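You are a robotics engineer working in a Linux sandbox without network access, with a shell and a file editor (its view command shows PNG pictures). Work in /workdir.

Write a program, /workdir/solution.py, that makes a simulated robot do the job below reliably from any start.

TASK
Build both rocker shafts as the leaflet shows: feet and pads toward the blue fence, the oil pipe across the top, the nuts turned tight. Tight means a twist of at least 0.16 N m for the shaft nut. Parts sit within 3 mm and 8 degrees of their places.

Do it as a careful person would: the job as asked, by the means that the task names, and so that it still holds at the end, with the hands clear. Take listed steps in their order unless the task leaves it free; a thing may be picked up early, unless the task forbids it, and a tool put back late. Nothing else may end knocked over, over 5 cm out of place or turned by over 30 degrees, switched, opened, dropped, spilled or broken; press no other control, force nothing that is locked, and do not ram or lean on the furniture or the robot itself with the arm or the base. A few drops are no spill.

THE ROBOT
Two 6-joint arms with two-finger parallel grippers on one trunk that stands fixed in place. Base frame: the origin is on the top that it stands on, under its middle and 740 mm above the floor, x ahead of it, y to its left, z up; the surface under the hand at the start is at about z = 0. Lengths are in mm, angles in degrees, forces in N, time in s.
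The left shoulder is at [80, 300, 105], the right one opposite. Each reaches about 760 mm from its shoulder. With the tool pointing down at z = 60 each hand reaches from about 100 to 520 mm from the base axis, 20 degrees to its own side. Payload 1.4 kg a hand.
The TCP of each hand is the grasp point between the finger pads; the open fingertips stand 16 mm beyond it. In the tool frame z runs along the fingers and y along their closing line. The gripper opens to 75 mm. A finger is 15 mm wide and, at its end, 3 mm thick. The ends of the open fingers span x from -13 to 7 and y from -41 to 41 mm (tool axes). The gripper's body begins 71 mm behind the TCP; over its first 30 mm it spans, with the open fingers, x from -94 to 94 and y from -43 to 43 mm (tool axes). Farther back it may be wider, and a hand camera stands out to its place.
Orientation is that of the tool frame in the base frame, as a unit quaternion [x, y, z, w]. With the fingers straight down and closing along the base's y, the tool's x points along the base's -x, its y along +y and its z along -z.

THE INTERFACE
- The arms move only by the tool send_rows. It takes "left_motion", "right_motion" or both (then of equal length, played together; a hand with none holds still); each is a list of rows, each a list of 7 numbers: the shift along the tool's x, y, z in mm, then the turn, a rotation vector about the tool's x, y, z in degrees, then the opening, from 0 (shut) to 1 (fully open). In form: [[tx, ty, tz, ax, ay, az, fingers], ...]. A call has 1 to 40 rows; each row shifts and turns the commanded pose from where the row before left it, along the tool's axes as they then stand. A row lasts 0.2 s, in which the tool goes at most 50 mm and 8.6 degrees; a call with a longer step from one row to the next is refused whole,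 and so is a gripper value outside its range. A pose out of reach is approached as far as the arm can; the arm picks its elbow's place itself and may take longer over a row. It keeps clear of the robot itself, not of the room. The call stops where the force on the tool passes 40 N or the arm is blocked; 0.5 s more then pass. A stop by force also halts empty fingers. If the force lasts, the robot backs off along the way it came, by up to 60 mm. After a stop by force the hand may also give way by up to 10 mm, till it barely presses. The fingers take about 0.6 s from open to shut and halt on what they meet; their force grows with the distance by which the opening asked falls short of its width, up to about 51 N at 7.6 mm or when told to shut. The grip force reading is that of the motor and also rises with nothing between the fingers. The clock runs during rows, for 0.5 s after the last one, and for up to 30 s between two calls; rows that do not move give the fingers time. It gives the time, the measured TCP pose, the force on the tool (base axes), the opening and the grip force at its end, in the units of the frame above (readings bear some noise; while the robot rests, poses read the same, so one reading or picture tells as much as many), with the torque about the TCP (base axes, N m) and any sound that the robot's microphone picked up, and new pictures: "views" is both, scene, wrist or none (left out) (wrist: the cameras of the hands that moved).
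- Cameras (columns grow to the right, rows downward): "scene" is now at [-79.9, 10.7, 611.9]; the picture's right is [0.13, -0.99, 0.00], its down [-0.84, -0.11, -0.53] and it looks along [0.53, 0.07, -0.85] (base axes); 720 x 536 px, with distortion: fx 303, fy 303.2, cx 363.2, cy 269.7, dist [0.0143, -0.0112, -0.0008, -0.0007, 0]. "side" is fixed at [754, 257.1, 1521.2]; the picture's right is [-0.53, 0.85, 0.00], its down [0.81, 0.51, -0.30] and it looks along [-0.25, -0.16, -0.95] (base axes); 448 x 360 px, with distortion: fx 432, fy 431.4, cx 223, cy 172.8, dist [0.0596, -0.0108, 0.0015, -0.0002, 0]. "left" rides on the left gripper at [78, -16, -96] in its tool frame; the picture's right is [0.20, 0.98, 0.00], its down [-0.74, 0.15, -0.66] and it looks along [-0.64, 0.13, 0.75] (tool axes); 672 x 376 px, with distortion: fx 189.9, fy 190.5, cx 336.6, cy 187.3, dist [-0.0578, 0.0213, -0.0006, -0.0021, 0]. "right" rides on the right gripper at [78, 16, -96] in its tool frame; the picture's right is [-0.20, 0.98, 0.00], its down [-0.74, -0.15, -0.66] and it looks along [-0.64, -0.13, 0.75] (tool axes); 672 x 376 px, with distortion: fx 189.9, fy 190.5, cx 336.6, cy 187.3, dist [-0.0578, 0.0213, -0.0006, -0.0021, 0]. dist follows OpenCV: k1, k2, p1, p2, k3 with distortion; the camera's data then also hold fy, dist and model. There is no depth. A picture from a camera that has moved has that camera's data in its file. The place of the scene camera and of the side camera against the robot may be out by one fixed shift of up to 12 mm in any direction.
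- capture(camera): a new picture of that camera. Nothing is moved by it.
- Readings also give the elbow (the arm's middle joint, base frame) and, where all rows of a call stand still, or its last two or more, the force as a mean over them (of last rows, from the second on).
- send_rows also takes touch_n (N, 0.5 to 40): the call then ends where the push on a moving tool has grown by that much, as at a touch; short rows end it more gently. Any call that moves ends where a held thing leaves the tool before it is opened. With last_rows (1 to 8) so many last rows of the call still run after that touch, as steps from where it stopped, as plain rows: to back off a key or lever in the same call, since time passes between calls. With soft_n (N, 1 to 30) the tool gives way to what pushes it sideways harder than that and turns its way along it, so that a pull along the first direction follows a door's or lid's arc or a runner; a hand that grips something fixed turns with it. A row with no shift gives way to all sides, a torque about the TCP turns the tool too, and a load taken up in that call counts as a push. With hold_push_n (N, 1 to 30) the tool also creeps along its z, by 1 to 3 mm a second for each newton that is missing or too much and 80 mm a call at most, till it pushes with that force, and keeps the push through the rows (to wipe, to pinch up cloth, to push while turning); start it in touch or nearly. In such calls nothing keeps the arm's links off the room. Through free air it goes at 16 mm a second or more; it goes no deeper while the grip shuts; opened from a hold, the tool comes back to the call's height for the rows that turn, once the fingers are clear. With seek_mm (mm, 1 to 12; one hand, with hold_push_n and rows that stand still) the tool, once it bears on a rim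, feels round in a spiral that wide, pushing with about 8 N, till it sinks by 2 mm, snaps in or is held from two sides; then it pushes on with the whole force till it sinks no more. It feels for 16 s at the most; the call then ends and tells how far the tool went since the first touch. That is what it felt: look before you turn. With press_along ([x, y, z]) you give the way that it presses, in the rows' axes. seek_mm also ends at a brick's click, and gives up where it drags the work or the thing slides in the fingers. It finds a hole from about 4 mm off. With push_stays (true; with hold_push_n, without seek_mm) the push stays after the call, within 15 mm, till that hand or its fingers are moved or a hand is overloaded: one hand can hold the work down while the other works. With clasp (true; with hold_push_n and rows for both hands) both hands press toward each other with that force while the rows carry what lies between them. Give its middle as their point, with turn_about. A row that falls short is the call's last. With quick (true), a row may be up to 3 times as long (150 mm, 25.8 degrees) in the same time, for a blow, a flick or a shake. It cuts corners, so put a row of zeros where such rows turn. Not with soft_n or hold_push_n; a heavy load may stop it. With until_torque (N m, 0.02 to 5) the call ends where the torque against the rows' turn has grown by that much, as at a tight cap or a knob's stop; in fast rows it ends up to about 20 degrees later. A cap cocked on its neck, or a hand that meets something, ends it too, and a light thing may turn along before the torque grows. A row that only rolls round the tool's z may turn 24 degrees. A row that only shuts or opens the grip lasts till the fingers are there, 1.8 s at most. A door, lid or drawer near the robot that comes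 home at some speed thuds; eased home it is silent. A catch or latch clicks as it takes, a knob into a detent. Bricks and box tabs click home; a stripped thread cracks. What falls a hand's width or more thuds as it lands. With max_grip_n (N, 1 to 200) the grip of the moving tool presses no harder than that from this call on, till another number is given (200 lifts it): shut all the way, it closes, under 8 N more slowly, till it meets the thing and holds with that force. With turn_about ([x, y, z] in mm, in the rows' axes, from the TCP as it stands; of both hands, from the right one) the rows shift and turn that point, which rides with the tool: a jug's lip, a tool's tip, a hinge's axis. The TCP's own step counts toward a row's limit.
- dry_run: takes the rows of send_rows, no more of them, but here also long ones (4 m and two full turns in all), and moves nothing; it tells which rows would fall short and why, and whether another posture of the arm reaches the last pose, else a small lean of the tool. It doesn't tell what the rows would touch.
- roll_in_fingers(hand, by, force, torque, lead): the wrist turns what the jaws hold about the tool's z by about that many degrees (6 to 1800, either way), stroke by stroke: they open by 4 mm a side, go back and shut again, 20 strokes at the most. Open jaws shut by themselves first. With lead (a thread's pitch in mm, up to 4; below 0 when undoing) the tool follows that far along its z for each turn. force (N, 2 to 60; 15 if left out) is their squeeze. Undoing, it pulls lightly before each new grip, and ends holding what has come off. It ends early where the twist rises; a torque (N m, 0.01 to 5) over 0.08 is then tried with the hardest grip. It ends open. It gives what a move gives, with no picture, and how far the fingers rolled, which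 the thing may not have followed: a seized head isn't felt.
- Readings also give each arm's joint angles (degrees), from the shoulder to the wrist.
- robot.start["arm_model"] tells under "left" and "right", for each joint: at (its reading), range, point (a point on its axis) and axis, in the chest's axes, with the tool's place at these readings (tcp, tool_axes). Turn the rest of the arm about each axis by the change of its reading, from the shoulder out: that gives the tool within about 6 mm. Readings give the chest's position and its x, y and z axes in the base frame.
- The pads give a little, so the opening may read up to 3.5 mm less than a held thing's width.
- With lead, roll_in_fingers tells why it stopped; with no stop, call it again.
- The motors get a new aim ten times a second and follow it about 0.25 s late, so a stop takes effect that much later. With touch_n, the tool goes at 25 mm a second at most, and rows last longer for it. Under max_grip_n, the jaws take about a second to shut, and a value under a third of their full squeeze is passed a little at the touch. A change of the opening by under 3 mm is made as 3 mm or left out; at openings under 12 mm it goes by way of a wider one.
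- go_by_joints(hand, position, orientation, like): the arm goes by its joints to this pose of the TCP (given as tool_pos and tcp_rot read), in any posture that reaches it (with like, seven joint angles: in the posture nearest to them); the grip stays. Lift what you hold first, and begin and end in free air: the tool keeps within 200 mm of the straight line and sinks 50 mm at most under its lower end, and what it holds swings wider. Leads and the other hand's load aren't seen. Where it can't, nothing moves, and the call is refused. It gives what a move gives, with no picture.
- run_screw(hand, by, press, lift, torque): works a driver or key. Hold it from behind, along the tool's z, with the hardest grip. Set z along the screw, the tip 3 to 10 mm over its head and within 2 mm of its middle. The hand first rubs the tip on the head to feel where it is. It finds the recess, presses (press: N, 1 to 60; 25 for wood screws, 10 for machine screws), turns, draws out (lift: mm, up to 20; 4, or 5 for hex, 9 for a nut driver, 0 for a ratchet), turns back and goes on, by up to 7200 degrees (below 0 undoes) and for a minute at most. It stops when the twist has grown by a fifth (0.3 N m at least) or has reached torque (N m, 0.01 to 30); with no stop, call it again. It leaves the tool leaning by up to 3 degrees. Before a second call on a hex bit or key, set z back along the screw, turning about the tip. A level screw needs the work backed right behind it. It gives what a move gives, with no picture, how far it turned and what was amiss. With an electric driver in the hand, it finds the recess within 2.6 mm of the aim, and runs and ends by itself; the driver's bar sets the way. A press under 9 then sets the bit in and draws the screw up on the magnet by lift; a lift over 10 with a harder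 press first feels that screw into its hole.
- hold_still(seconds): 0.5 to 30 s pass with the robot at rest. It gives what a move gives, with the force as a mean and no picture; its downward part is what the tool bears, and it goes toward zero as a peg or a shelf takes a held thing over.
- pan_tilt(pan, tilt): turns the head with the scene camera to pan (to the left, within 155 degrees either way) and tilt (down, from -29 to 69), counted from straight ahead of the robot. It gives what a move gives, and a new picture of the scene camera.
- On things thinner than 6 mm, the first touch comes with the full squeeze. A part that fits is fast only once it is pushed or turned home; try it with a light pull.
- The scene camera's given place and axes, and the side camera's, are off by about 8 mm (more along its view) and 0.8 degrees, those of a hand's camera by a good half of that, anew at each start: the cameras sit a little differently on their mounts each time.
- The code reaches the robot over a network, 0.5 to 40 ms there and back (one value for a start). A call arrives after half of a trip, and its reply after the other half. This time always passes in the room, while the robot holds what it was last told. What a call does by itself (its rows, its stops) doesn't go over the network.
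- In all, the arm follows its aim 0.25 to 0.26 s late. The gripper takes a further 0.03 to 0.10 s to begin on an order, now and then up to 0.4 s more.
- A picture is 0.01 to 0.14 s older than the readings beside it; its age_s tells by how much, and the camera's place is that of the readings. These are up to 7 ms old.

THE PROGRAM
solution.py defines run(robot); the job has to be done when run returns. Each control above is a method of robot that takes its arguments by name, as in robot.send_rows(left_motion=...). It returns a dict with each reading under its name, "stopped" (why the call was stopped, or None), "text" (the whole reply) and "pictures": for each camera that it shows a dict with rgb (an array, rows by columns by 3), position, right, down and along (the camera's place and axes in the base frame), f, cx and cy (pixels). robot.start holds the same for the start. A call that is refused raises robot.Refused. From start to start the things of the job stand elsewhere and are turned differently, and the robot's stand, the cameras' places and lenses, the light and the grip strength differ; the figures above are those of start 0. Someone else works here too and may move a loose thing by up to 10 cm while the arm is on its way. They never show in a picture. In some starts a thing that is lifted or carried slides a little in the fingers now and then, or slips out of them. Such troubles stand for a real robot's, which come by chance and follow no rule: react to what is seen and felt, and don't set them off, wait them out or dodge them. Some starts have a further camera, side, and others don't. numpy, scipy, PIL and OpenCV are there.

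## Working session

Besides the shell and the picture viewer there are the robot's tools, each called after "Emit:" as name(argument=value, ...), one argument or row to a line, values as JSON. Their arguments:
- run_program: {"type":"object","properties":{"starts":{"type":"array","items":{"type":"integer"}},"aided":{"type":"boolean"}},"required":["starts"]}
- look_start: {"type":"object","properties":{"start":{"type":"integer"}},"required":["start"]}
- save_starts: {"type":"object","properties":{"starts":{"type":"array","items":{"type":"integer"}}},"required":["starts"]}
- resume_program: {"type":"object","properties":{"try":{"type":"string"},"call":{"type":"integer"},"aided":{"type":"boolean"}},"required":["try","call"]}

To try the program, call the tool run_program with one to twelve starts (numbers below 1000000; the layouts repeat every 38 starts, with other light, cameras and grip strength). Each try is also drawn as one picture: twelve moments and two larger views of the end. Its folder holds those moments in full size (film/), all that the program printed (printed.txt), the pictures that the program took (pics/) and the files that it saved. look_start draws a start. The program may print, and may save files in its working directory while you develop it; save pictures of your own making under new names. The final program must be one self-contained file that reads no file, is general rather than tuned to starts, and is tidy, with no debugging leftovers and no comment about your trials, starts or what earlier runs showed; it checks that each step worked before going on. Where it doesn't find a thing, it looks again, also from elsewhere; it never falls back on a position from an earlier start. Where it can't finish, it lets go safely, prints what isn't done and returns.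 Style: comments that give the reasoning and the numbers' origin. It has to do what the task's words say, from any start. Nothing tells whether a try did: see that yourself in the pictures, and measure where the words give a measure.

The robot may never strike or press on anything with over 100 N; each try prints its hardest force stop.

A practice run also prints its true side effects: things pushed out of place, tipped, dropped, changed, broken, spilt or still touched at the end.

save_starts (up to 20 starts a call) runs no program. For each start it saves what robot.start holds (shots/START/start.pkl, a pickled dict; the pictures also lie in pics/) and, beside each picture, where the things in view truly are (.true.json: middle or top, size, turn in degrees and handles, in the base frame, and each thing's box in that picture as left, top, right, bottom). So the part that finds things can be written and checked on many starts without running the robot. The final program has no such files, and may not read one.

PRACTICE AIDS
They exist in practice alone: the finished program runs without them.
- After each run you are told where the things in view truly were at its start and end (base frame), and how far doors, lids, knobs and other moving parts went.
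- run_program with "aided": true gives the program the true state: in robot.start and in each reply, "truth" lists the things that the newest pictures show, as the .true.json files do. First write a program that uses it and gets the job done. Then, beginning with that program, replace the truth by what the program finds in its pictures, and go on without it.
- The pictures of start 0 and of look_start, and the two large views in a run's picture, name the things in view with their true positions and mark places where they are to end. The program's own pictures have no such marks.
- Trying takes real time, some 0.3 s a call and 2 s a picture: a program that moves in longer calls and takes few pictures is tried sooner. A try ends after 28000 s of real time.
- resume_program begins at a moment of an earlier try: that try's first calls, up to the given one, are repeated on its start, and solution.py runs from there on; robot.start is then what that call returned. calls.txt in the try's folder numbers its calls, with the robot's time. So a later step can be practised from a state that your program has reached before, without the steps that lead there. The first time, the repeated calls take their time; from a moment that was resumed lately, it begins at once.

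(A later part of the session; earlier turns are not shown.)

```bash
cd /workdir; cat src/f_arm.py src/g_plan.py
```

```text
# ----------------------------------------------------------------------------
# One arm: moves that allow for its joints' friction, and pictures that correct its readings.
# ----------------------------------------------------------------------------
class Trouble(Exception):
    """A step didn't work out; the caller looks again and tries anew."""


FULL_GAP = 75.0
BACKLASH = np.array([0.2, 0.04, 0.03, 0.04, 0.05, 0.03])    # degrees each way, seen in pictures


class Arm:
    def __init__(self, robot, hand):
        self.robot, self.hand, self.chain = robot, hand, Chain(hand)
        self.sample_view = View(robot.start["pictures"][hand])
        self.mount, _ = fit_mount(self.sample_view, hand, robot.start[hand + "_finger_gap"])
        self.sample_view.cover_gripper(self.mount, FULL_GAP)
        self.parking = np.array([100.0 * SIDE[hand], -10, 100, 85, 0, 0])   # upright and turned aside
        self.opening = FULL_GAP
        self.arrival = None     # the pose in free air from which the present close work began
        self.play, self.motors = np.zeros(6), None
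        self.read(robot.start)
        self.command = None     # the commanded joints; unknown at first and after a stop

    def read(self, reply):
        rot = Rotation.from_quat(reply[self.hand + "_tcp_rot"]).as_matrix()
        motors = inverse(self.hand, pose(rot, reply[self.hand + "_tool_pos"]))
        if self.motors is not None:
            self.play = np.clip(self.play + motors - self.motors, -BACKLASH, BACKLASH)
            self.chain.moved(norm((motors - self.motors) * JOINT_TRAVEL))
        self.motors, self.q = motors, motors - self.play
        self.gap = reply[self.hand + "_finger_gap"]
        self.force = np.array(reply[self.hand + "_wrist_force"])
        self.torque = np.array(reply[self.hand + "_wrist_torque"])

    @property
    def tool(self):
        return self.chain.tool(self.q)

    def lag(self, q, way):
        """By how much the joints trail their command (degrees) when they have moved this way.

        It is friction, which grows with a joint's load, and a little sag; fitted to many stops.
        """
        levers = gravity_levers(self.hand, q)
        return (way * ([0.38, 0.45, 0.55, 0.62, 0.5, 0.65] + np.abs(levers) * [0, 0.95, 1.05, 0, 5, 0])
                - levers * [0, 0.35, 0.5, 2, 10, 0])

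    def rest_command(self):
        """Rows count from the commanded pose, which can't be read: set it to where the arm is."""
        tool = forward(self.hand, np.clip(self.motors, JOINT_LOW + 1, JOINT_HIGH - 1))
        like = [*self.motors[:2], 0.0, *self.motors[2:]]
        self.command = inverse(self.hand, tool)
        try:
            self.read(self.robot.go_by_joints(
                hand=self.hand, position=tool[:3, 3].tolist(), like=[float(a) for a in like],
                orientation=Rotation.from_matrix(tool[:3, :3]).as_quat().tolist()))
        except self.robot.Refused:
            pass    # the command stays, and after a stop that is close to the arm's pose anyway

    def send(self, commands, **options):
        """One row for each set of commanded joints. Tells whether a stop asked for has ended it."""
        commands = self.split(np.clip(commands, JOINT_LOW + 0.1, JOINT_HIGH - 0.1))
        poses = forward(self.hand, np.vstack([self.command, commands]))
        rows = np.c_[six(inv(poses[:-1]) @ poses[1:]), np.full(len(commands), self.opening / FULL_GAP)]
        for first in range(0, len(rows), 40):
            reply = self.robot.send_rows(**{self.hand + "_motion": rows[first:first + 40].tolist()},
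                                         **options)
            self.read(reply)
            if reply["stopped"]:
                self.rest_command()
                if options.keys() & {"touch_n", "until_torque"}:
                    return True
                raise Trouble("the %s arm was stopped: %s" % (self.hand, reply["stopped"]))
        self.command = commands[-1]
        return False

    def follow(self, postures, stride, rest=3, **options):
        """Go through closely spaced postures at stride mm a row, easing in and out, and rest.

        Each joint's command leads by its lag. A joint that goes on the way it came keeps the lag
        that it has, for the first degrees.
        """
        if self.command is None:
            self.rest_command()
        postures = np.vstack([self.q, postures])
        moves = six(inv(forward(self.hand, postures[:-1])) @ forward(self.hand, postures[1:]))
        # A row may turn 8.6 degrees and go 50 mm, so a degree counts like 6 mm.
        way = np.r_[0, np.cumsum(np.maximum(norm(moves[:, :3], axis=1), 6 * norm(moves[:, 3:], axis=1)))]
        count = int(way[-1] / stride) + 2
        speeds = np.minimum(1, np.minimum(np.arange(count) + 1, count - np.arange(count)) / 2.2)
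        marks = np.cumsum(speeds) / speeds.sum() * way[-1]
        stations = np.array([np.interp(marks, way, joint) for joint in postures.T]).T
        lag = self.command - self.motors
        came = np.sign(lag) * (np.abs(lag) > 0.5 * np.abs(self.lag(self.q, np.sign(lag))))
        extra = np.clip(lag - self.lag(self.q, came), -0.5, 0.5)
        at, command, commands = self.q.copy(), self.command.copy(), []
        for station in stations:
            moving = np.abs(station - at) * JOINT_TRAVEL > 0.4
            going = np.sign(station - at)
            extra = extra * np.where(moving, (going == came) * np.exp(-np.abs(station - at) / 12), 1)
            command = np.where(moving, station + going * BACKLASH + self.lag(station, going) + extra, command)
            at = np.where(moving, station, at)
            commands.append(command)
        return self.send(commands + [command] * rest, **options)

    def split(self, commands):
        """Halve the rows that are too long for the robot."""
        commands = np.vstack([self.command, commands])
        while True:
            poses = forward(self.hand, commands)
            moves = six(inv(poses[:-1]) @ poses[1:])
            long = np.flatnonzero((norm(moves[:, :3], axis=1) > 49) | (norm(moves[:, 3:], axis=1) > 8.5))
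            if not len(long):
                return commands[1:]
            commands = np.insert(commands, long + 1, (commands[long] + commands[long + 1]) / 2, 0)

    def travel(self, goal, room, balls=None, stride=40):
        """Go to the posture goal by a clear way."""
        fingers = finger_balls(self.gap)
        balls = fingers if balls is None else np.vstack([fingers, balls])
        for margin in (25, 12):
            way = find_way(room, self.chain, self.q, goal, balls, margin)
            if way is not None:
                return self.go_through(way[1:], stride)
        raise Trouble("no clear way for the %s arm" % self.hand)

    def go_through(self, postures, stride=40):
        self.arrival = None
        self.follow(np.vstack([joint_line(a, b, 8)[1:] for a, b in zip([self.q, *postures], postures)]), stride)
        self.arrival = self.tool

    def back_out(self):
        """Leave close work the way it was begun, upward first."""
        if self.arrival is not None:
            self.glide(shifted(self.tool, (0, 0, max(0, self.arrival[2, 3] - self.tool[2, 3]))), self.arrival)

    def balls(self):
        """The gripper's body and the links, in the base frame."""
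        return carried(self.chain.links(self.q)[-1], arm_balls(self.chain, self.q[None])[0])

    def glide(self, *tools, stride=8, **options):
        """Go through these true poses in straight lines."""
        poses = [self.tool]
        for tool in tools:
            poses += list(between(poses[-1], tool, int(norm(six(inv(poses[-1]) @ tool)) / 3) + 1))
        postures = self.chain.solve(np.array(poses[1:]))
        if leeway(postures).min() < min(-1.0, leeway(self.q) - 1):
            raise Trouble("the %s arm can't reach there" % self.hand)
        return self.follow(postures, stride, **options)

    def settle(self, tool, within=1.5, tries=4):
        """Nudge the joints through their friction till the tool is at this pose. In free air only.

        The shoulder and the elbow stick and slip in jumps of 3 mm or so; what is left after them
        is taken out by the wrist, at the price of a slight tilt.
        """
        for _ in range(tries):
            off = tool[:3, 3] - self.tool[:3, 3]
            if norm(off * (1, 1, 0.6)) < within:
                break
            need = self.chain.solve(tool) - self.q
            need[:3] *= np.abs(need[:3]) > (0.25, 0.35, 0.35)
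            slopes = (self.chain.tool(self.q + np.eye(6)) - self.tool)[:, :3, 3].T
            left, wrist = (off - slopes @ need) * (1, 1, 0.3), slopes[:, 3:5] * np.c_[[1, 1, 0.3]]
            need[3:5] += np.linalg.solve(wrist.T @ wrist + np.eye(2), wrist.T @ left)
            way = np.sign(need)
            # A joint that turns back is asked a little too little, so that it doesn't overshoot.
            lead = way * np.maximum((self.command - self.motors) * way, 0.8 * self.lag(self.q, way) * way)
            self.send([np.where(np.abs(need) * JOINT_TRAVEL > 0.35,
                                self.q + need + way * BACKLASH + lead,
                                self.motors + 0.8 * (self.command - self.motors))] * 3)

    def grip(self, opening, **options):
        if self.command is None:
            self.rest_command()
        self.opening = opening
        self.send(np.array([self.command] * 2), **options)

    def look(self):
        """A picture of the hand camera, placed by what is known of the arm so far."""
        view = View(self.robot.capture(camera=self.hand)["pictures"][self.hand])
        view.cover_gripper(self.mount, self.gap)
        view.frame = self.tool @ self.mount
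        return view

    def sight(self, view, shape, frame, free=(1e-3, 1e-3, 1e-3), blockers=(), search=None):
        """Fit a shape that lies at about frame, with this spread of x, y and yaw."""
        tool, prior = self.tool, np.zeros((9, 9))
        prior[:6, :6], prior[6:, 6:] = self.chain.doubt(self.q), np.diag(np.square(free))
        fit = Fit(view, shape, lambda x: inv(tool @ nudge(x[..., :6]) @ self.mount) @ frame
                  @ flat(x[..., 6], x[..., 7], 0, x[..., 8]), prior, blockers)
        if search:
            fit.search(search)
        return fit.refine()

    def learn(self, fit):
        """Correct the arm by a fit from sight; gives the shape's pose."""
        self.chain.learn(self.q, fit.x[:6], fit.covariance()[:6, :6])
        fit.view.frame = self.tool @ self.mount
        return fit.view.frame @ fit.frame_of(fit.x)


# ----------------------------------------------------------------------------
# Choosing holds. A part stays level, so one hold has to do both where it lies and where it goes.
# ----------------------------------------------------------------------------
HOVER = 45.0        # the hand looks at a part from this far over its hold
OVER_STUD = STUD_TOP + 14
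SPARE = 20.0        # the fingers open this much wider than the part to take it
LET_GO = 7.0        # and this much to let it go next to the fence
NUT_SPARE = 12.0    # and this much to swing round a nut's corners


def comfort(chain, room, tools, gap):
    """A mark for each of the tool's poses: -inf where it is out of reach or too near something."""
    q = chain.solve(tools)
    marks = np.minimum(leeway(q), 14) / 2
    good = marks > 1
    marks[~good] = -np.inf
    if good.any():
        bulk = room.bulk(chain, q[good])
        tips = room.tips(chain, tools[good], finger_balls(gap), bench=False)
        marks[good] += np.where((bulk > 5) & (tips > 1.5),
                                np.minimum(bulk, 25) / 2.5 + np.minimum(tips, 8), -np.inf)
    return marks


def bench_marks(chain, room, kind, frames, wanted=None):
    """marks[frame, turn, hold]: how well the hand takes the part there, or sets it down."""
    frames = frames[:, None] @ flat(0, 0, 0, kind.turns)
    marks = np.full(frames.shape[:2] + (len(kind.holds),), -np.inf)
    for k in np.flatnonzero(np.isfinite(wanted)) if wanted is not None else range(len(kind.holds)):
        hold = kind.holds[k]
        tools = hold.at(frames.reshape(-1, 4, 4))
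        low = comfort(chain, room, tools, hold.width + SPARE)
        good = np.isfinite(low)
        low[good] = np.minimum(low[good], comfort(chain, room, shifted(tools[good], (0, 0, HOVER)),
                                                  hold.width + SPARE))
        marks[..., k] = low.reshape(frames.shape[:2]) - hold.awkward
    return marks


def shaft_marks(chain, room, kind, seat):
    """marks[turn, hold] for putting a part on its seat, and how far over it the hand must let go.

    The fence and the shaft's top keep the gripper from the lower seats; the part slides the rest.
    """
    heights = np.r_[np.arange(OVER_STUD - seat[2, 3], 0, -4.0), 0]
    marks = np.full((len(kind.turns), len(kind.holds)), -np.inf)
    drops = np.zeros(marks.shape)
    for (i, yaw), (k, hold) in product(enumerate(kind.turns), enumerate(kind.holds)):
        tools = seat @ flat(0, 0, heights, yaw) @ hold.tool
        reach = leeway(chain.solve(tools)).min() if hold.pitch >= 20 else 0
        if reach < 3:
            continue
        clear = np.isfinite(comfort(chain, room, tools, hold.width + LET_GO))
        last = np.argmin(np.r_[clear, False]) - 1
        # The part must be well on the shaft by then; the pipe and the nuts go all the way.
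        if last >= 0 and heights[last] <= max(0, SHOULDER_Z - 25 - seat[2, 3]):
            drops[i, k] = heights[last]
            # A steep hand sees the part and the stud from above, not edge on.
            marks[i, k] = min(reach, 12) - 0.25 * heights[last] - 0.3 * hold.pitch
    return marks, drops


def best_of(marks):
    """The highest mark and its indices."""
    return (marks.max(), *np.unravel_index(marks.argmax(), marks.shape))


def widest_swing(chain, room, seat):
    """The hold on a nut that can turn it farthest in one stroke: its mark, the hold and the headings."""
    headings = np.arange(-60, 241, 5.0)
    best = (-np.inf, None, None)
    for hold in NUT.holds[1:]:
        marks = np.min([comfort(chain, room, seat @ flat(0, 0, z, headings) @ hold.tool, hold.width + NUT_SPARE)
                        for z in (0, 12, OVER_STUD - seat[2, 3])], 0)
        for count in (23, 21, 13, 11):      # strokes of 110, 100, 60 or 50 degrees
            spans = np.lib.stride_tricks.sliding_window_view(marks, count).min(1)
            mark = spans.max() + 0.6 * count - 0.2 * hold.pitch
            if mark > best[0]:
                best = (mark, hold, headings[[spans.argmax() + count - 1, spans.argmax()]])
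    return best
```

```bash
cd /workdir; cat src/h_find.py src/i_moves.py
```

```text
# ----------------------------------------------------------------------------
# Finding the loose parts. The bench is green, and so are the parts' sides, which mirror it; but
# their top faces are grey, black or brass, so these stand out in red against green.
# ----------------------------------------------------------------------------
FOUND = 0.5     # the share of a shape's edges that a picture shows where the thing is there
CELL = 2.0      # mm; the bench is searched in a view from straight above, with cells of this size
MAP_STEP = 10.0
BOX_TOP = 105.0     # the boxes on the bench are about 80 mm high
BENCH = np.stack(np.meshgrid(np.arange(-40, 901, MAP_STEP), np.arange(-800, 801, MAP_STEP), [0.0]), -1)[:, :, 0]


class Part:
    """trust tells how well it was seen; from 1 on there is no doubt of its kind and pose."""

    def __init__(self, kind, frame, trust=0.0):
        self.kind, self.frame, self.trust = kind, frame, trust

    def outline(self):
        """Its discs: x, y and radius."""
        return np.c_[place(self.frame, self.kind.discs[:, :3] * (1, 1, 0))[:, :2], self.kind.discs[:, 2]]

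    def overlaps(self, other):
        a, b = self.outline()[:, None], other.outline()
        return (norm(a[..., :2] - b[:, :2], axis=2) < a[..., 2] + b[:, 2] - 5).any()


def templates(kind):
    """For each yaw: weights that add up the top face and take off a band round it.

    The band counts more than the face, so that the edge of a large grey thing scores nothing.
    """
    reach = np.ceil(((norm(kind.discs[:, :2], axis=1) + kind.discs[:, 2]).max() + 6) / CELL) * CELL
    steps = np.arange(-reach, reach + 0.1, CELL)
    grid = np.stack(np.meshgrid(steps, steps, [kind.height - 3.0]), -1).reshape(-1, 3)
    out = {}
    for yaw in np.arange(0, kind.period or 1, 4 if kind is PIPE else 10):
        points = grid @ turn(2, yaw)
        outside = np.min([(points @ planes[:, :3].T - planes[:, 3])[:, :-2].max(1)
                          for planes in kind.shape.solids], 0)
        face = (outside < -0.3) & (np.min([norm(points[:, :2] - (x, 0), axis=1) - r
                                           for x, r in kind.bores], 0) > 0.3)
        band = (outside > 1.2) & (outside < 5.5)
        out[yaw] = (face / face.sum() - 1.25 * band / band.sum()).reshape(len(steps), -1).astype(np.float32)
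    return out


TEMPLATES = {kind: templates(kind) for kind in KINDS}


def against_bench(view):
    """A picture's brightness and redness over those of the bench."""
    green = (view.tones[..., 1] < -0.2) & (view.tones[..., 2] < 0.05) & (view.mask == 0)
    level = np.median(view.tones[green], 0) if green.any() else np.zeros(3)
    return view.tones - level.astype(np.float32)


def pixel_size(eye, focal, points):
    """How many mm a pixel covers on level faces at these points, the slant taken in."""
    far = norm(points - eye, axis=-1)
    return far / focal * np.sqrt(far / np.maximum(eye[..., 2] - points[..., 2], 1))


def colour_doubt(part, view, tones, shown=True):
    """By how much the colours speak against a part. The bounds are those of some 700 sightings."""
    kind = part.kind
    pixels = view.project(place(part.frame, kind.face))
    shown = view.shows(pixels) & shown
    if shown.sum() < 4:
        return 0.25
    bright, _, blue = np.median(sample(tones, pixels[shown]), 0)
    doubt = 4 * max(0, blue + 0.1 if kind in (WASHER, PIPE) else -0.02 - blue)       # brass or steel
    low, high = {PEDESTAL: (-0.1, 1), INLET: (-0.2, 1), EXHAUST: (-2, -0.3), SLEEVE: (-2, 0),
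                 NUT: (-0.4, 1)}.get(kind, (-2, 1))
    if kind is WASHER and part.frame[2, 3] < SEAT_Z:    # the blue of the rack shows through it
        hole = view.project(place(part.frame, np.c_[circle(0, 0, 4), np.full(16, 2)]))
        doubt += 0.3 * ((np.median(sample(tones, hole)[:, 2]) > 0.03) != (part.frame[2, 3] > RACK_Z / 2))
    return doubt + 0.7 * max(0, low - bright, bright - high)


def judge(view, tones, kind, frame, contrast):
    """Fit a part's edges from about this pose, and tell how far it can be trusted."""
    camera = inv(view.frame) @ frame
    fit = Fit(view, kind.shape, lambda x: camera @ flat(x[..., 0], x[..., 1], 0, x[..., 2]),
              [2.5, 2.5, 6 if kind.period else 1e-3]).refine((1.5, 1.0, 0.7, 0.6))
    part = Part(kind, frame @ flat(*fit.x[:2], 0, fit.x[2]))
    # What is seen with its surroundings cut off may be a piece of something larger.
    around = np.vstack([np.c_[circle(x, y, radius + 6, 8), np.full(8, top)] for x, y, radius, top in kind.discs])
    whole = view.shows(view.project(place(part.frame, around))).mean()
    blur = pixel_size(view.frame[:3, 3], view.focal[0], frame[:3, 3])
    match = fit.support + 0.5 * contrast - colour_doubt(part, view, tones) - (1 - whole)
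    part.features = (match, contrast, fit.support, colour_doubt(part, view, tones), whole, blur)
    if fit.support > FOUND and match > 0.7:
        # Coarse pictures flatter a fit, and a small ring also fits the hub of a large part.
        part.trust = (match + 0.3 - 0.2 * max(blur, 1.2) + 0.08 * (len(kind.discs) > 1)
                      + 0.25 * (kind is PIPE))
    return part


def find_parts(view, coarsest):
    """The parts that a picture shows at a pixel size up to coarsest."""
    tones = against_bench(view)
    grey, brass = (np.clip((tones[..., 1] - low) / span, 0, 1) for low, span in ((0.08, 0.26), (0.2, 0.35)))
    eye = view.frame[:3, 3]
    near = BENCH[view.shows(view.project(BENCH)) & (pixel_size(eye, view.focal[0], BENCH) < coarsest)]
    if not len(near):
        return []
    xs, ys = (np.arange(near[:, k].min() - 60, near[:, k].max() + 60, CELL) for k in (0, 1))
    found = []
    for kind, z in [(kind, 0) for kind in KINDS] + [(WASHER, RACK_Z)]:
        grid = np.stack(np.meshgrid(xs, ys, [z + kind.height - 1.0]), -1)[:, :, 0]
        pixels = view.project(grid)
        shown = view.shows(pixels)
        above = np.where(shown, sample(brass if kind in (WASHER, PIPE) else grey, pixels), 0.2)
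        scores = np.array([cv2.filter2D(above.astype(np.float32), -1, t) for t in TEMPLATES[kind].values()])
        best = scores.max(0) * (shown & (pixel_size(eye, view.focal[0], grid) < coarsest))
        peaks = np.argwhere((best > 0.27) & (best == cv2.dilate(best, np.ones((9, 9)))))
        for i, j in sorted(map(tuple, peaks), key=lambda at: -best[at])[:24]:
            frame = flat(xs[j], ys[i], z, list(TEMPLATES[kind])[scores[:, i, j].argmax()])
            if colour_doubt(Part(kind, frame), view, tones) < 0.45:
                # Seen from afar, a rocker's two ends look much alike.
                found += [judge(view, tones, kind, frame @ flat(0, 0, 0, yaw), best[i, j])
                          for yaw in {INLET: (0, 180), EXHAUST: (0, 180), NUT: (0, 30)}.get(kind, (0,))]
    return without_doubles([part for part in found if part.trust > 0])


def without_doubles(parts):
    kept = []
    for part in sorted(parts, key=lambda part: -part.trust):
        if not any(part.overlaps(other) for other in kept):
            kept.append(part)
    return kept


class Bench:
    """The loose parts, and maps of the bench: what is bare, what stands on it, and (unseen) the
    chance that the pictures so far would have missed a part."""

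    def __init__(self, fixture):
        self.parts = []
        self.unseen = np.ones(BENCH.shape[:2], np.float32)
        self.bare, self.taken, self.card = np.zeros((3,) + self.unseen.shape, bool)
        self.behind = place(inv(fixture), BENCH)[..., 1] > PLATE[3] + 30
        self.to_large = self.to_tall = np.full(self.unseen.shape, 999, np.float32)

    def take_in(self, view, coarsest):
        """Bring the parts and the maps up to date with a picture in which all else is masked."""
        eye = view.frame[:3, 3]
        found = [part for part in find_parts(view, coarsest)
                 if self.look_up(self.to_large, part.frame[:3, 3]) > 0]
        note("  found", *["%s(%d,%d)%.2f" % (p.kind.name[:3], *p.frame[:2, 3], p.trust) for p in found], parts=(view, found))
        for part in self.parts:     # what should show and doesn't, loses trust
            points = place(part.frame, part.kind.balls[:, :3])
            if (view.shows(view.project(points)).all()
                    and pixel_size(eye, view.focal[0], points).max() < 0.8 * coarsest
                    and not any(new.kind is part.kind and new.overlaps(part) for new in found)):
                part.trust -= 0.35
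        self.parts = without_doubles(found + [part for part in self.parts if part.trust > 0.3])
        blur = pixel_size(eye, view.focal[0], BENCH)
        shown = view.shows(view.project(BENCH + (0, 0, 10))) & (blur < coarsest)
        inside = cv2.erode(shown.astype(np.uint8), np.ones((5, 5))) > 0
        self.unseen *= np.where(inside, np.clip(0.1 * blur ** 1.5, 0.1, 0.8), 1)

    def map_things(self, view):
        """Note from a head camera picture what is bare and where large things stand (the leaflet,
        boxes, the back rail). With no depth, all that they hide counts as theirs."""
        pixels = view.project(BENCH)
        _, red, blue = np.moveaxis(sample(cv2.blur(against_bench(view), (3, 3)), pixels), -1, 0)
        shown = view.shows(pixels)
        self.bare |= shown & (red < 0.15) & (np.abs(blue) < 0.12)
        self.taken |= shown & (red > 0.24)
        self.card |= shown & (red > 0.6) & (blue < -0.12)

        def wider_than(cells, count):
            return cv2.morphologyEx(cells.astype(np.uint8), cv2.MORPH_OPEN, np.ones((count, count)))

        large = wider_than(self.taken & ~self.bare & self.behind, 5)
        # The cardboard boxes are low; the widening takes in their labels.
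        tall = wider_than(large > cv2.dilate(wider_than(self.card, 3), np.ones((9, 9))), 5)
        self.to_large, self.to_tall = (MAP_STEP * (cv2.distanceTransform(1 - cells, cv2.DIST_L2, 5) - 0.5)
                                       for cells in (large, tall))

    def look_up(self, chart, points):
        return sample(chart, (points[..., :2] - BENCH[0, 0, :2]) / MAP_STEP, outside=999)

    def big(self, balls):
        """How far these balls keep from the large things."""
        return np.minimum(np.maximum(self.look_up(self.to_large, balls), balls[..., 2] - BOX_TOP),
                          self.look_up(self.to_tall, balls)) - balls[..., 3]

    def is_bare(self, balls):
        bare = cv2.medianBlur(self.bare.astype(np.uint8), 3)
        return MAP_STEP * self.look_up(cv2.distanceTransform(bare, cv2.DIST_L2, 5), balls) > balls[..., 3] + 10


def lookouts(arm, room, points, sizes, weights, blockers, clearance=28):
    """Clear postures from which the arm's camera shows these balls, and how well it shows each.

    The arm's present posture is the first of them.
    """
    draw = np.random.default_rng(int(arm.q.sum() * 100) % 1000)
    count = 20000
    around = points[draw.choice(len(points), count, p=weights / weights.sum())]
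    q = arm.chain.solve(pose(attitude(draw.uniform(-180, 180, count), draw.uniform(0, 50, count)),
                             around + draw.uniform((-220, -220, 20), (220, 220, 230), (count, 3))))
    q = np.vstack([arm.q, q[leeway(q) > 5][:3000]])
    cameras = arm.chain.tool(q) @ arm.mount
    seen = place(inv(cameras), points)
    margin = sample(cv2.distanceTransform(1 - arm.sample_view.mask, cv2.DIST_L2, 3), arm.sample_view.pixels(seen))
    focal = arm.sample_view.focal[0]
    blur = pixel_size(cameras[:, None, :3, 3], focal, points)
    # Near the picture's rim things are drawn larger, by their depth rather than their distance.
    quality = (seen[..., 2] > 70) * (margin * seen[..., 2] > sizes * focal) * np.clip(2.4 - blur, 0, 1.5)
    best = np.argsort(-(quality @ weights)[1:])[:500] + 1
    best = np.r_[0, best[room.clearance(arm.chain, q[best], finger_balls(FULL_GAP)) > clearance][:120]]
    for k in best:
        shown = quality[k] > 0
        quality[k, shown] *= in_sight(cameras[k, :3, 3], points[shown], blockers)
    return q[best], quality[best]


# ----------------------------------------------------------------------------
# What a hand does with a part.
# ----------------------------------------------------------------------------
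CLOSE_SEARCH = ((1.5, 1000, 1.0),)
CLOSE_WIDTHS = (1.5, 1.2, 0.9, 0.7, 0.6, 0.6)
TIGHT = 0.16        # N m, as asked; twice that is applied, since the reading is a rough one
THREAD_PITCH = 1.75     # an M12 thread: the nut is 19 mm across its flats
SQUARE_GAP, SQUARE_SHORT = 42.0, 12.0   # to push a rocker true: the opening, and the run-up
NUT_HOME = 5.0      # a nut that stops higher than this over the pipe is merely stuck

# The bores have only half a millimetre of play, less than the arm can aim. So a part comes down
# tilted and a little off, is swept across till its low rim catches the shaft, which centres it,
# and is then righted. Columns: height over the shaft's rim, shift toward the hand, tilt (near
# side low), shift to the left, roll (left side low), swing about the shaft.
ROUND_ENTRY = [(3, 2.5, 7, 0, 0, 0), (-5, 2.5, 7, 0, 0, 0), (-7, -4, 7, 0, 0, 0), (-14, -2, 0, 0, 0, 0),
               (-20, 0, 0, 0, 0, 0)]
ENTRIES = {
    # The foot passes the fence by under a millimetre, so this sweep runs along the fence.
    PEDESTAL: [(6, 3, -1, 0, 0, 0), (-4, 3, -1, 0, 0, 0), (-6, 0, -1, 2, 4, 0), (-7, -2, 0, 2, 5, 0),
               (-8, -2, 0, -4, 5, 0), (-14, -1, 0, -2, 0, 0), (-20, 0, 0, 0, 0, 0)],
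    # The near eye goes on first, then the far one is swung across its stud.
    PIPE: [(3, 2, 4, 0, 0, 0), (-4, 2, 4, 0, 0, 0), (-5, -3, 4, 0, 0, 0), (-8, -1, 3, 0, 3, 1.2),
           (-11, 0, 0.5, 0, 3, 1.2), (-12, 0, 0, 0, 3, -1.2), (-15, 0, 0, 0, 0, -0.5), (-19, 0, 0, 0, 0, 0)],
    NUT: [(3, 2, 8, 0, 0, 0), (-4, 2, 8, 0, 0, 0), (-5, -3, 8, 0, 0, 0), (-8, -1.5, 0, 0, 0, 0),
          (-10, 0, 0, 0, 0, 0)]}


def heading_of(tool):
    """The way that the hand faces; the closing line lies across it."""
    return np.degrees(np.arctan2(-tool[0, 1], tool[1, 1]))


class Hand(Arm):
    """An arm with its load: kind is the part that it holds, hold the tool's pose in that part's frame."""

    def __init__(self, robot, hand):
        super().__init__(robot, hand)
        self.kind, self.hold, self.width = None, None, 0.0
        self.source = None      # where the load lay

    @property
    def part(self):
        return self.tool @ inv(self.hold)

    def load_balls(self):
        return None if self.kind is None else carried(inv(self.hold), self.kind.balls)

    def grips(self):
        """The pads give a little, so the opening reads up to 3.5 mm under the part's width."""
        return self.width - 5 < self.gap < self.width + 3.5

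    def see_load(self, view, spread):
        """Correct the hold by a picture. The pads leave the part free along and about the heading's
        level and upright axes only, and a loose fit would lock on the wrong rim; hence the spreads."""
        middle = flat(0, 0, self.kind.middle, heading_of(self.hold))
        camera = inv(self.hold @ self.mount)
        fits = [Fit(view, self.kind.shape, lambda x: camera @ middle @ nudge(x) @ inv(middle), wide)
                .search(rounds).refine(CLOSE_WIDTHS) for wide, rounds in (
                    (np.multiply(spread, [1, 0.3, 1.5, 0.3, 1.5, 2]), ((1.5, 1000, 0.8),)),
                    ([4, 0.4, 4, 0.8, 8, 5], ((2.5, 3000, 1.0), (1.5, 1500, 0.3))))]
        fit = fits[int(fits[1].support > fits[0].support + 0.08)]    # it may have slid in the fingers
        note("  load", fits[0].x, fits[0].support, "wide", fits[1].x, fits[1].support, fit=fit)
        if fit.support < 0.42:
            raise Trouble("the %s doesn't sit in the fingers as it should" % self.kind.name)
        self.hold = inv(self.mount @ fit.frame_of(fit.x))

    def take(self, part, turn_by, hold, room):
        """Pick a loose part up; it is looked at twice on the way, as it may have been moved."""
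        kind = part.kind
        frame = part.frame @ flat(0, 0, 0, turn_by)
        self.travel(self.chain.solve(shifted(hold.at(frame), (0, 0, HOVER))), room)
        self.grip(min(FULL_GAP, hold.width + SPARE))
        for free, search in (((6, 6, 12 if kind is NUT else 6), ((3, 3000, 1.2), (1.5, 1500, 0.4))),
                             ((1.5, 1.5, 2), CLOSE_SEARCH)):
            view = self.look()
            fit = self.sight(view, kind.shape, frame, free[:2] + (free[2] if kind.period else 1e-3,), search=search)
            doubt = colour_doubt(Part(kind, view.frame @ fit.frame_of(fit.x)), view, against_bench(view))
            note("  see", kind.name, fit.x, fit.support, "colour", doubt, fit=fit)
            if fit.support < FOUND or doubt > 0.3:
                raise Trouble("the %s isn't where it was" % kind.name)
            frame = self.source = self.learn(fit)
            target = hold.at(frame)
            if self.tool[2, 3] > target[2, 3] + HOVER / 2:
                self.glide(shifted(target, (0, 0, 24)), shifted(target, (0, 0, 2)))
                if self.tool[2, 3] > target[2, 3] + 10:
                    raise Trouble("the fingers met something beside the %s" % kind.name)
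            self.settle(target, 1.5 if self.tool[2, 3] > target[2, 3] - 1 else 1.0)
        # The closing fingers push the part to the middle between them.
        grasp = inv(frame) @ self.tool
        self.hold = grasp @ pose(at=(0, (inv(grasp) @ hold.middle)[1], 0))
        self.width = hold.width
        self.grip(0)
        note("  grasp off", six(inv(target) @ self.tool), "gap", self.gap)
        if not self.grips():
            raise Trouble("the fingers missed the %s" % kind.name)
        self.kind = kind
        self.glide(shifted(self.tool, (0, 0, HOVER)))
        self.see_load(self.look(), 1.5)

    def let_go(self, spare):
        """The arm is eased first: opened under load, it would spring on against the work."""
        self.rest_command()
        self.kind = None
        self.grip(min(FULL_GAP, self.width + spare))

    def set_down(self, frame, room):
        """Put the load on the bench; gives the pose in which it lies."""
        target = frame @ self.hold
        self.travel(self.chain.solve(shifted(target, (0, 0, HOVER))), room, self.load_balls())
        self.glide(shifted(target, (0, 0, 15)), shifted(target, (0, 0, -3)), stride=6)
        lies = self.part
        note("  set down", six(inv(frame) @ lies))
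        if lies[2, 3] > 8 and frame is not self.source:
            raise Trouble("something is in the way on the bench")
        self.let_go(SPARE)
        self.glide(shifted(self.tool, (0, 0, HOVER)), stride=12)
        return flat(*lies[:2, 3], frame[2, 3], yaw_of(lies))

    def aim(self, work):
        """One picture gives the load's place in the hand and the hand's place at the fixture."""
        view = self.look()
        self.see_load(view, 1)
        work.sight(self, view)

    def thread(self, work, seat, drop, room):
        """Put the load on its shaft or stud, lower it to drop over its seat and let it go."""
        kind = self.kind
        on_stud = kind in (PIPE, NUT)
        rim = STUD_TOP if on_stud else SHOULDER_Z
        heading = heading_of(inv(work.fixture) @ seat @ self.hold)
        x = (inv(work.fixture) @ seat)[0, 3]
        if kind is PIPE:
            heading = 180 * round(heading / 180)
            x = SHAFT_X[heading != 0]
        axis = work.fixture @ flat(x, 0, 0, 90 if kind is PEDESTAL else heading)
        level = shifted(seat, (0, 0, -seat[2, 3]))

        def at(z, back=0, tilt=0, side=0, roll=0, swing=0):
            return (axis @ pose(turn(2, swing) @ turn(1, -tilt) @ turn(0, -roll), (-back, side, z))
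                    @ inv(axis) @ level @ self.hold)

        def height():
            return self.part[2, 3]

        self.travel(self.chain.solve(at(OVER_STUD, 0, 3)), room, self.load_balls())
        self.aim(work)
        self.settle(at(STUD_TOP + 8, 0, 3), 1.5)
        ready = (STUD_TOP + 5, 1.5, 3) if on_stud else (SHOULDER_Z + 12, 1.5, 2)
        if not on_stud:
            self.glide(at(STUD_TOP - 6, 0, 2), at(*ready), stride=6)
            if height() > STUD_TOP - 6:
                raise Trouble("the %s didn't go over the stud" % kind.name)
        entry = np.array(ENTRIES.get(kind, ROUND_ENTRY), float) + (rim, 0, 0, 0, 0, 0)
        # Should it miss, the next tries go a little to either side.
        for back, side in ((0, 0), (0, 0), (0, 1.5), (0, -1.5), (1.5, 0), (-1.5, 0)):
            self.aim(work)
            self.settle(at(*ready, side), 1.0)
            self.glide(*[at(*step) for step in entry + (0, back, 0, side, 0, 0)], stride=4)
            note("  entry", six(inv(level) @ self.part), self.force)
            if height() < rim - (4 if kind is NUT else 9):
                break
            self.glide(at(rim + 4), at(*ready), stride=6)
        else:
            raise Trouble("the %s doesn't go on" % kind.name)
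        last = seat[2, 3] + drop
        if kind is not NUT:
            for z in np.linspace(height(), last, int(max(0, height() - last) / 30) + 2)[1:]:
                self.glide(at(z))
                note("  down", z, six(inv(level) @ self.part), self.force)
                if height() > z + 8:
                    break       # the hand holds it against the shaft; let go, it slides freely
        self.let_go(LET_GO)
        self.glide(at(OVER_STUD), stride=14)

    def squaring_pose(self, seat, room):
        """A mark and the pose in which both fingertips touch a rocker's front, either side of the hub."""
        gap, short = SQUARE_GAP, SQUARE_SHORT
        pitches = np.arange(25, 60, 5.0)
        back = np.c_[FINGER_BACK, 0 * FINGER_Z, FINGER_Z]
        tools = []
        for rot in attitude(90, pitches):
            # The tips reach 9 mm down the rocker's side, which stands 8.7 mm before the shaft.
            edge = back @ rot.T
            reach = np.interp(edge[0, 2] + np.array([0, 9]), edge[:, 2], edge[:, 1]).max()
            tools.append(seat @ pose(rot, (0, -8.7 - reach, 5 - edge[0, 2])))
        way = seat[:3, 1]
        marks = np.minimum(*[comfort(self.chain, room, shifted(np.array(tools), -d * way), gap)
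                             for d in (short, 45)])
        return marks.max(), tools[marks.argmax()]

    def square(self, work, seat, tool, airspace):
        """Push a rocker true on its shaft."""
        gap, short, way = SQUARE_GAP, SQUARE_SHORT, seat[:3, 1]
        self.grip(gap)
        self.travel(self.chain.solve(shifted(tool, -45 * way)), airspace)
        work.sight(self, self.look())
        self.glide(shifted(tool, -short * way))
        self.settle(shifted(tool, -short * way), 1.2)
        self.glide(shifted(tool, 3 * way), stride=3)
        note("  square", 180 - lean_of(tool), six(inv(tool) @ self.tool), self.force)
        self.glide(shifted(tool, -45 * way))

    def see_nut(self, work, frame, spread):
        """The pose of a nut on its stud, from about this one; spread is that of its height."""
        off = work.measure(self, Part(NUT, frame), spread)
        if off is None:
            raise Trouble("the nut isn't on its stud")
        return frame @ flat(0, 0, *off[2:])

    def tighten(self, work, seat, hold, headings, room):
        """Run a nut down in strokes and turn it tight. Gives the twist.

        The wrist can't point straight down at this height, so the whole hand swings round the stud.
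        """
        first, last = headings
        self.width, friction = hold.width, 0.15

        def at(z, heading):
            return seat @ flat(0, 0, z - seat[2, 3], heading) @ hold.tool

        def heading():
            return wrap(heading_of(inv(seat) @ self.tool) - 90) + 90

        def swing(z, to, **options):
            return self.glide(*[at(z, h) for h in np.linspace(
                heading(), to, int(abs(to - heading()) / 10) + 2)[1:]], **options)

        def close_on(z, to):
            swing(z, to, stride=45)
            self.settle(at(z, to), 2, 2)
            self.grip(0)
            if not self.grips():
                raise Trouble("the fingers missed the nut")

        self.grip(hold.width + NUT_SPARE)
        self.travel(self.chain.solve(at(OVER_STUD, first)), room)
        nut = self.see_nut(work, shifted(seat, (0, 0, 8)), 5)
        self.glide(at(nut[2, 3], first))
        for stroke in range(70):
            # A free nut is turned square by the closing fingers, so any heading will do for it.
            close_on(nut[2, 3], first)
            met = swing(nut[2, 3] - 1.5, last, stride=45, until_torque=0.22)
            note("  stroke", stroke, heading(), self.torque, met, self.gap)
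            friction = friction if met else self.torque[2]
            self.let_go(NUT_SPARE)
            nut = shifted(nut, (0, 0, -THREAD_PITCH * (first - heading()) / 360))
            if met or stroke % 4 == 0:
                nut = self.see_nut(work, nut, 2)
            if not met or nut[2, 3] > seat[2, 3] + NUT_HOME:
                continue
            # That stop lets the arm spring back, which may loosen the nut. So the last bit is done
            # slowly, from a fresh grip on the flats, and the arm is only eased after it.
            close_on(nut[2, 3], first + 10 - (first + 10 - yaw_of(inv(seat) @ nut)) % 60)
            for by in (2, 3.5, 5, 6.5, 8, 10, 12):
                swing(nut[2, 3], max(heading() - by, last - 10), stride=6)
                twist = self.torque[2] - friction
                note("  tight", by, heading(), self.torque, self.gap)
                if twist > 2 * TIGHT:
                    break
            self.let_go(NUT_SPARE)
            if twist > 2 * TIGHT:
                self.glide(at(OVER_STUD, heading()), stride=12)
                return twist
        raise Trouble("the nut doesn't come home")
```

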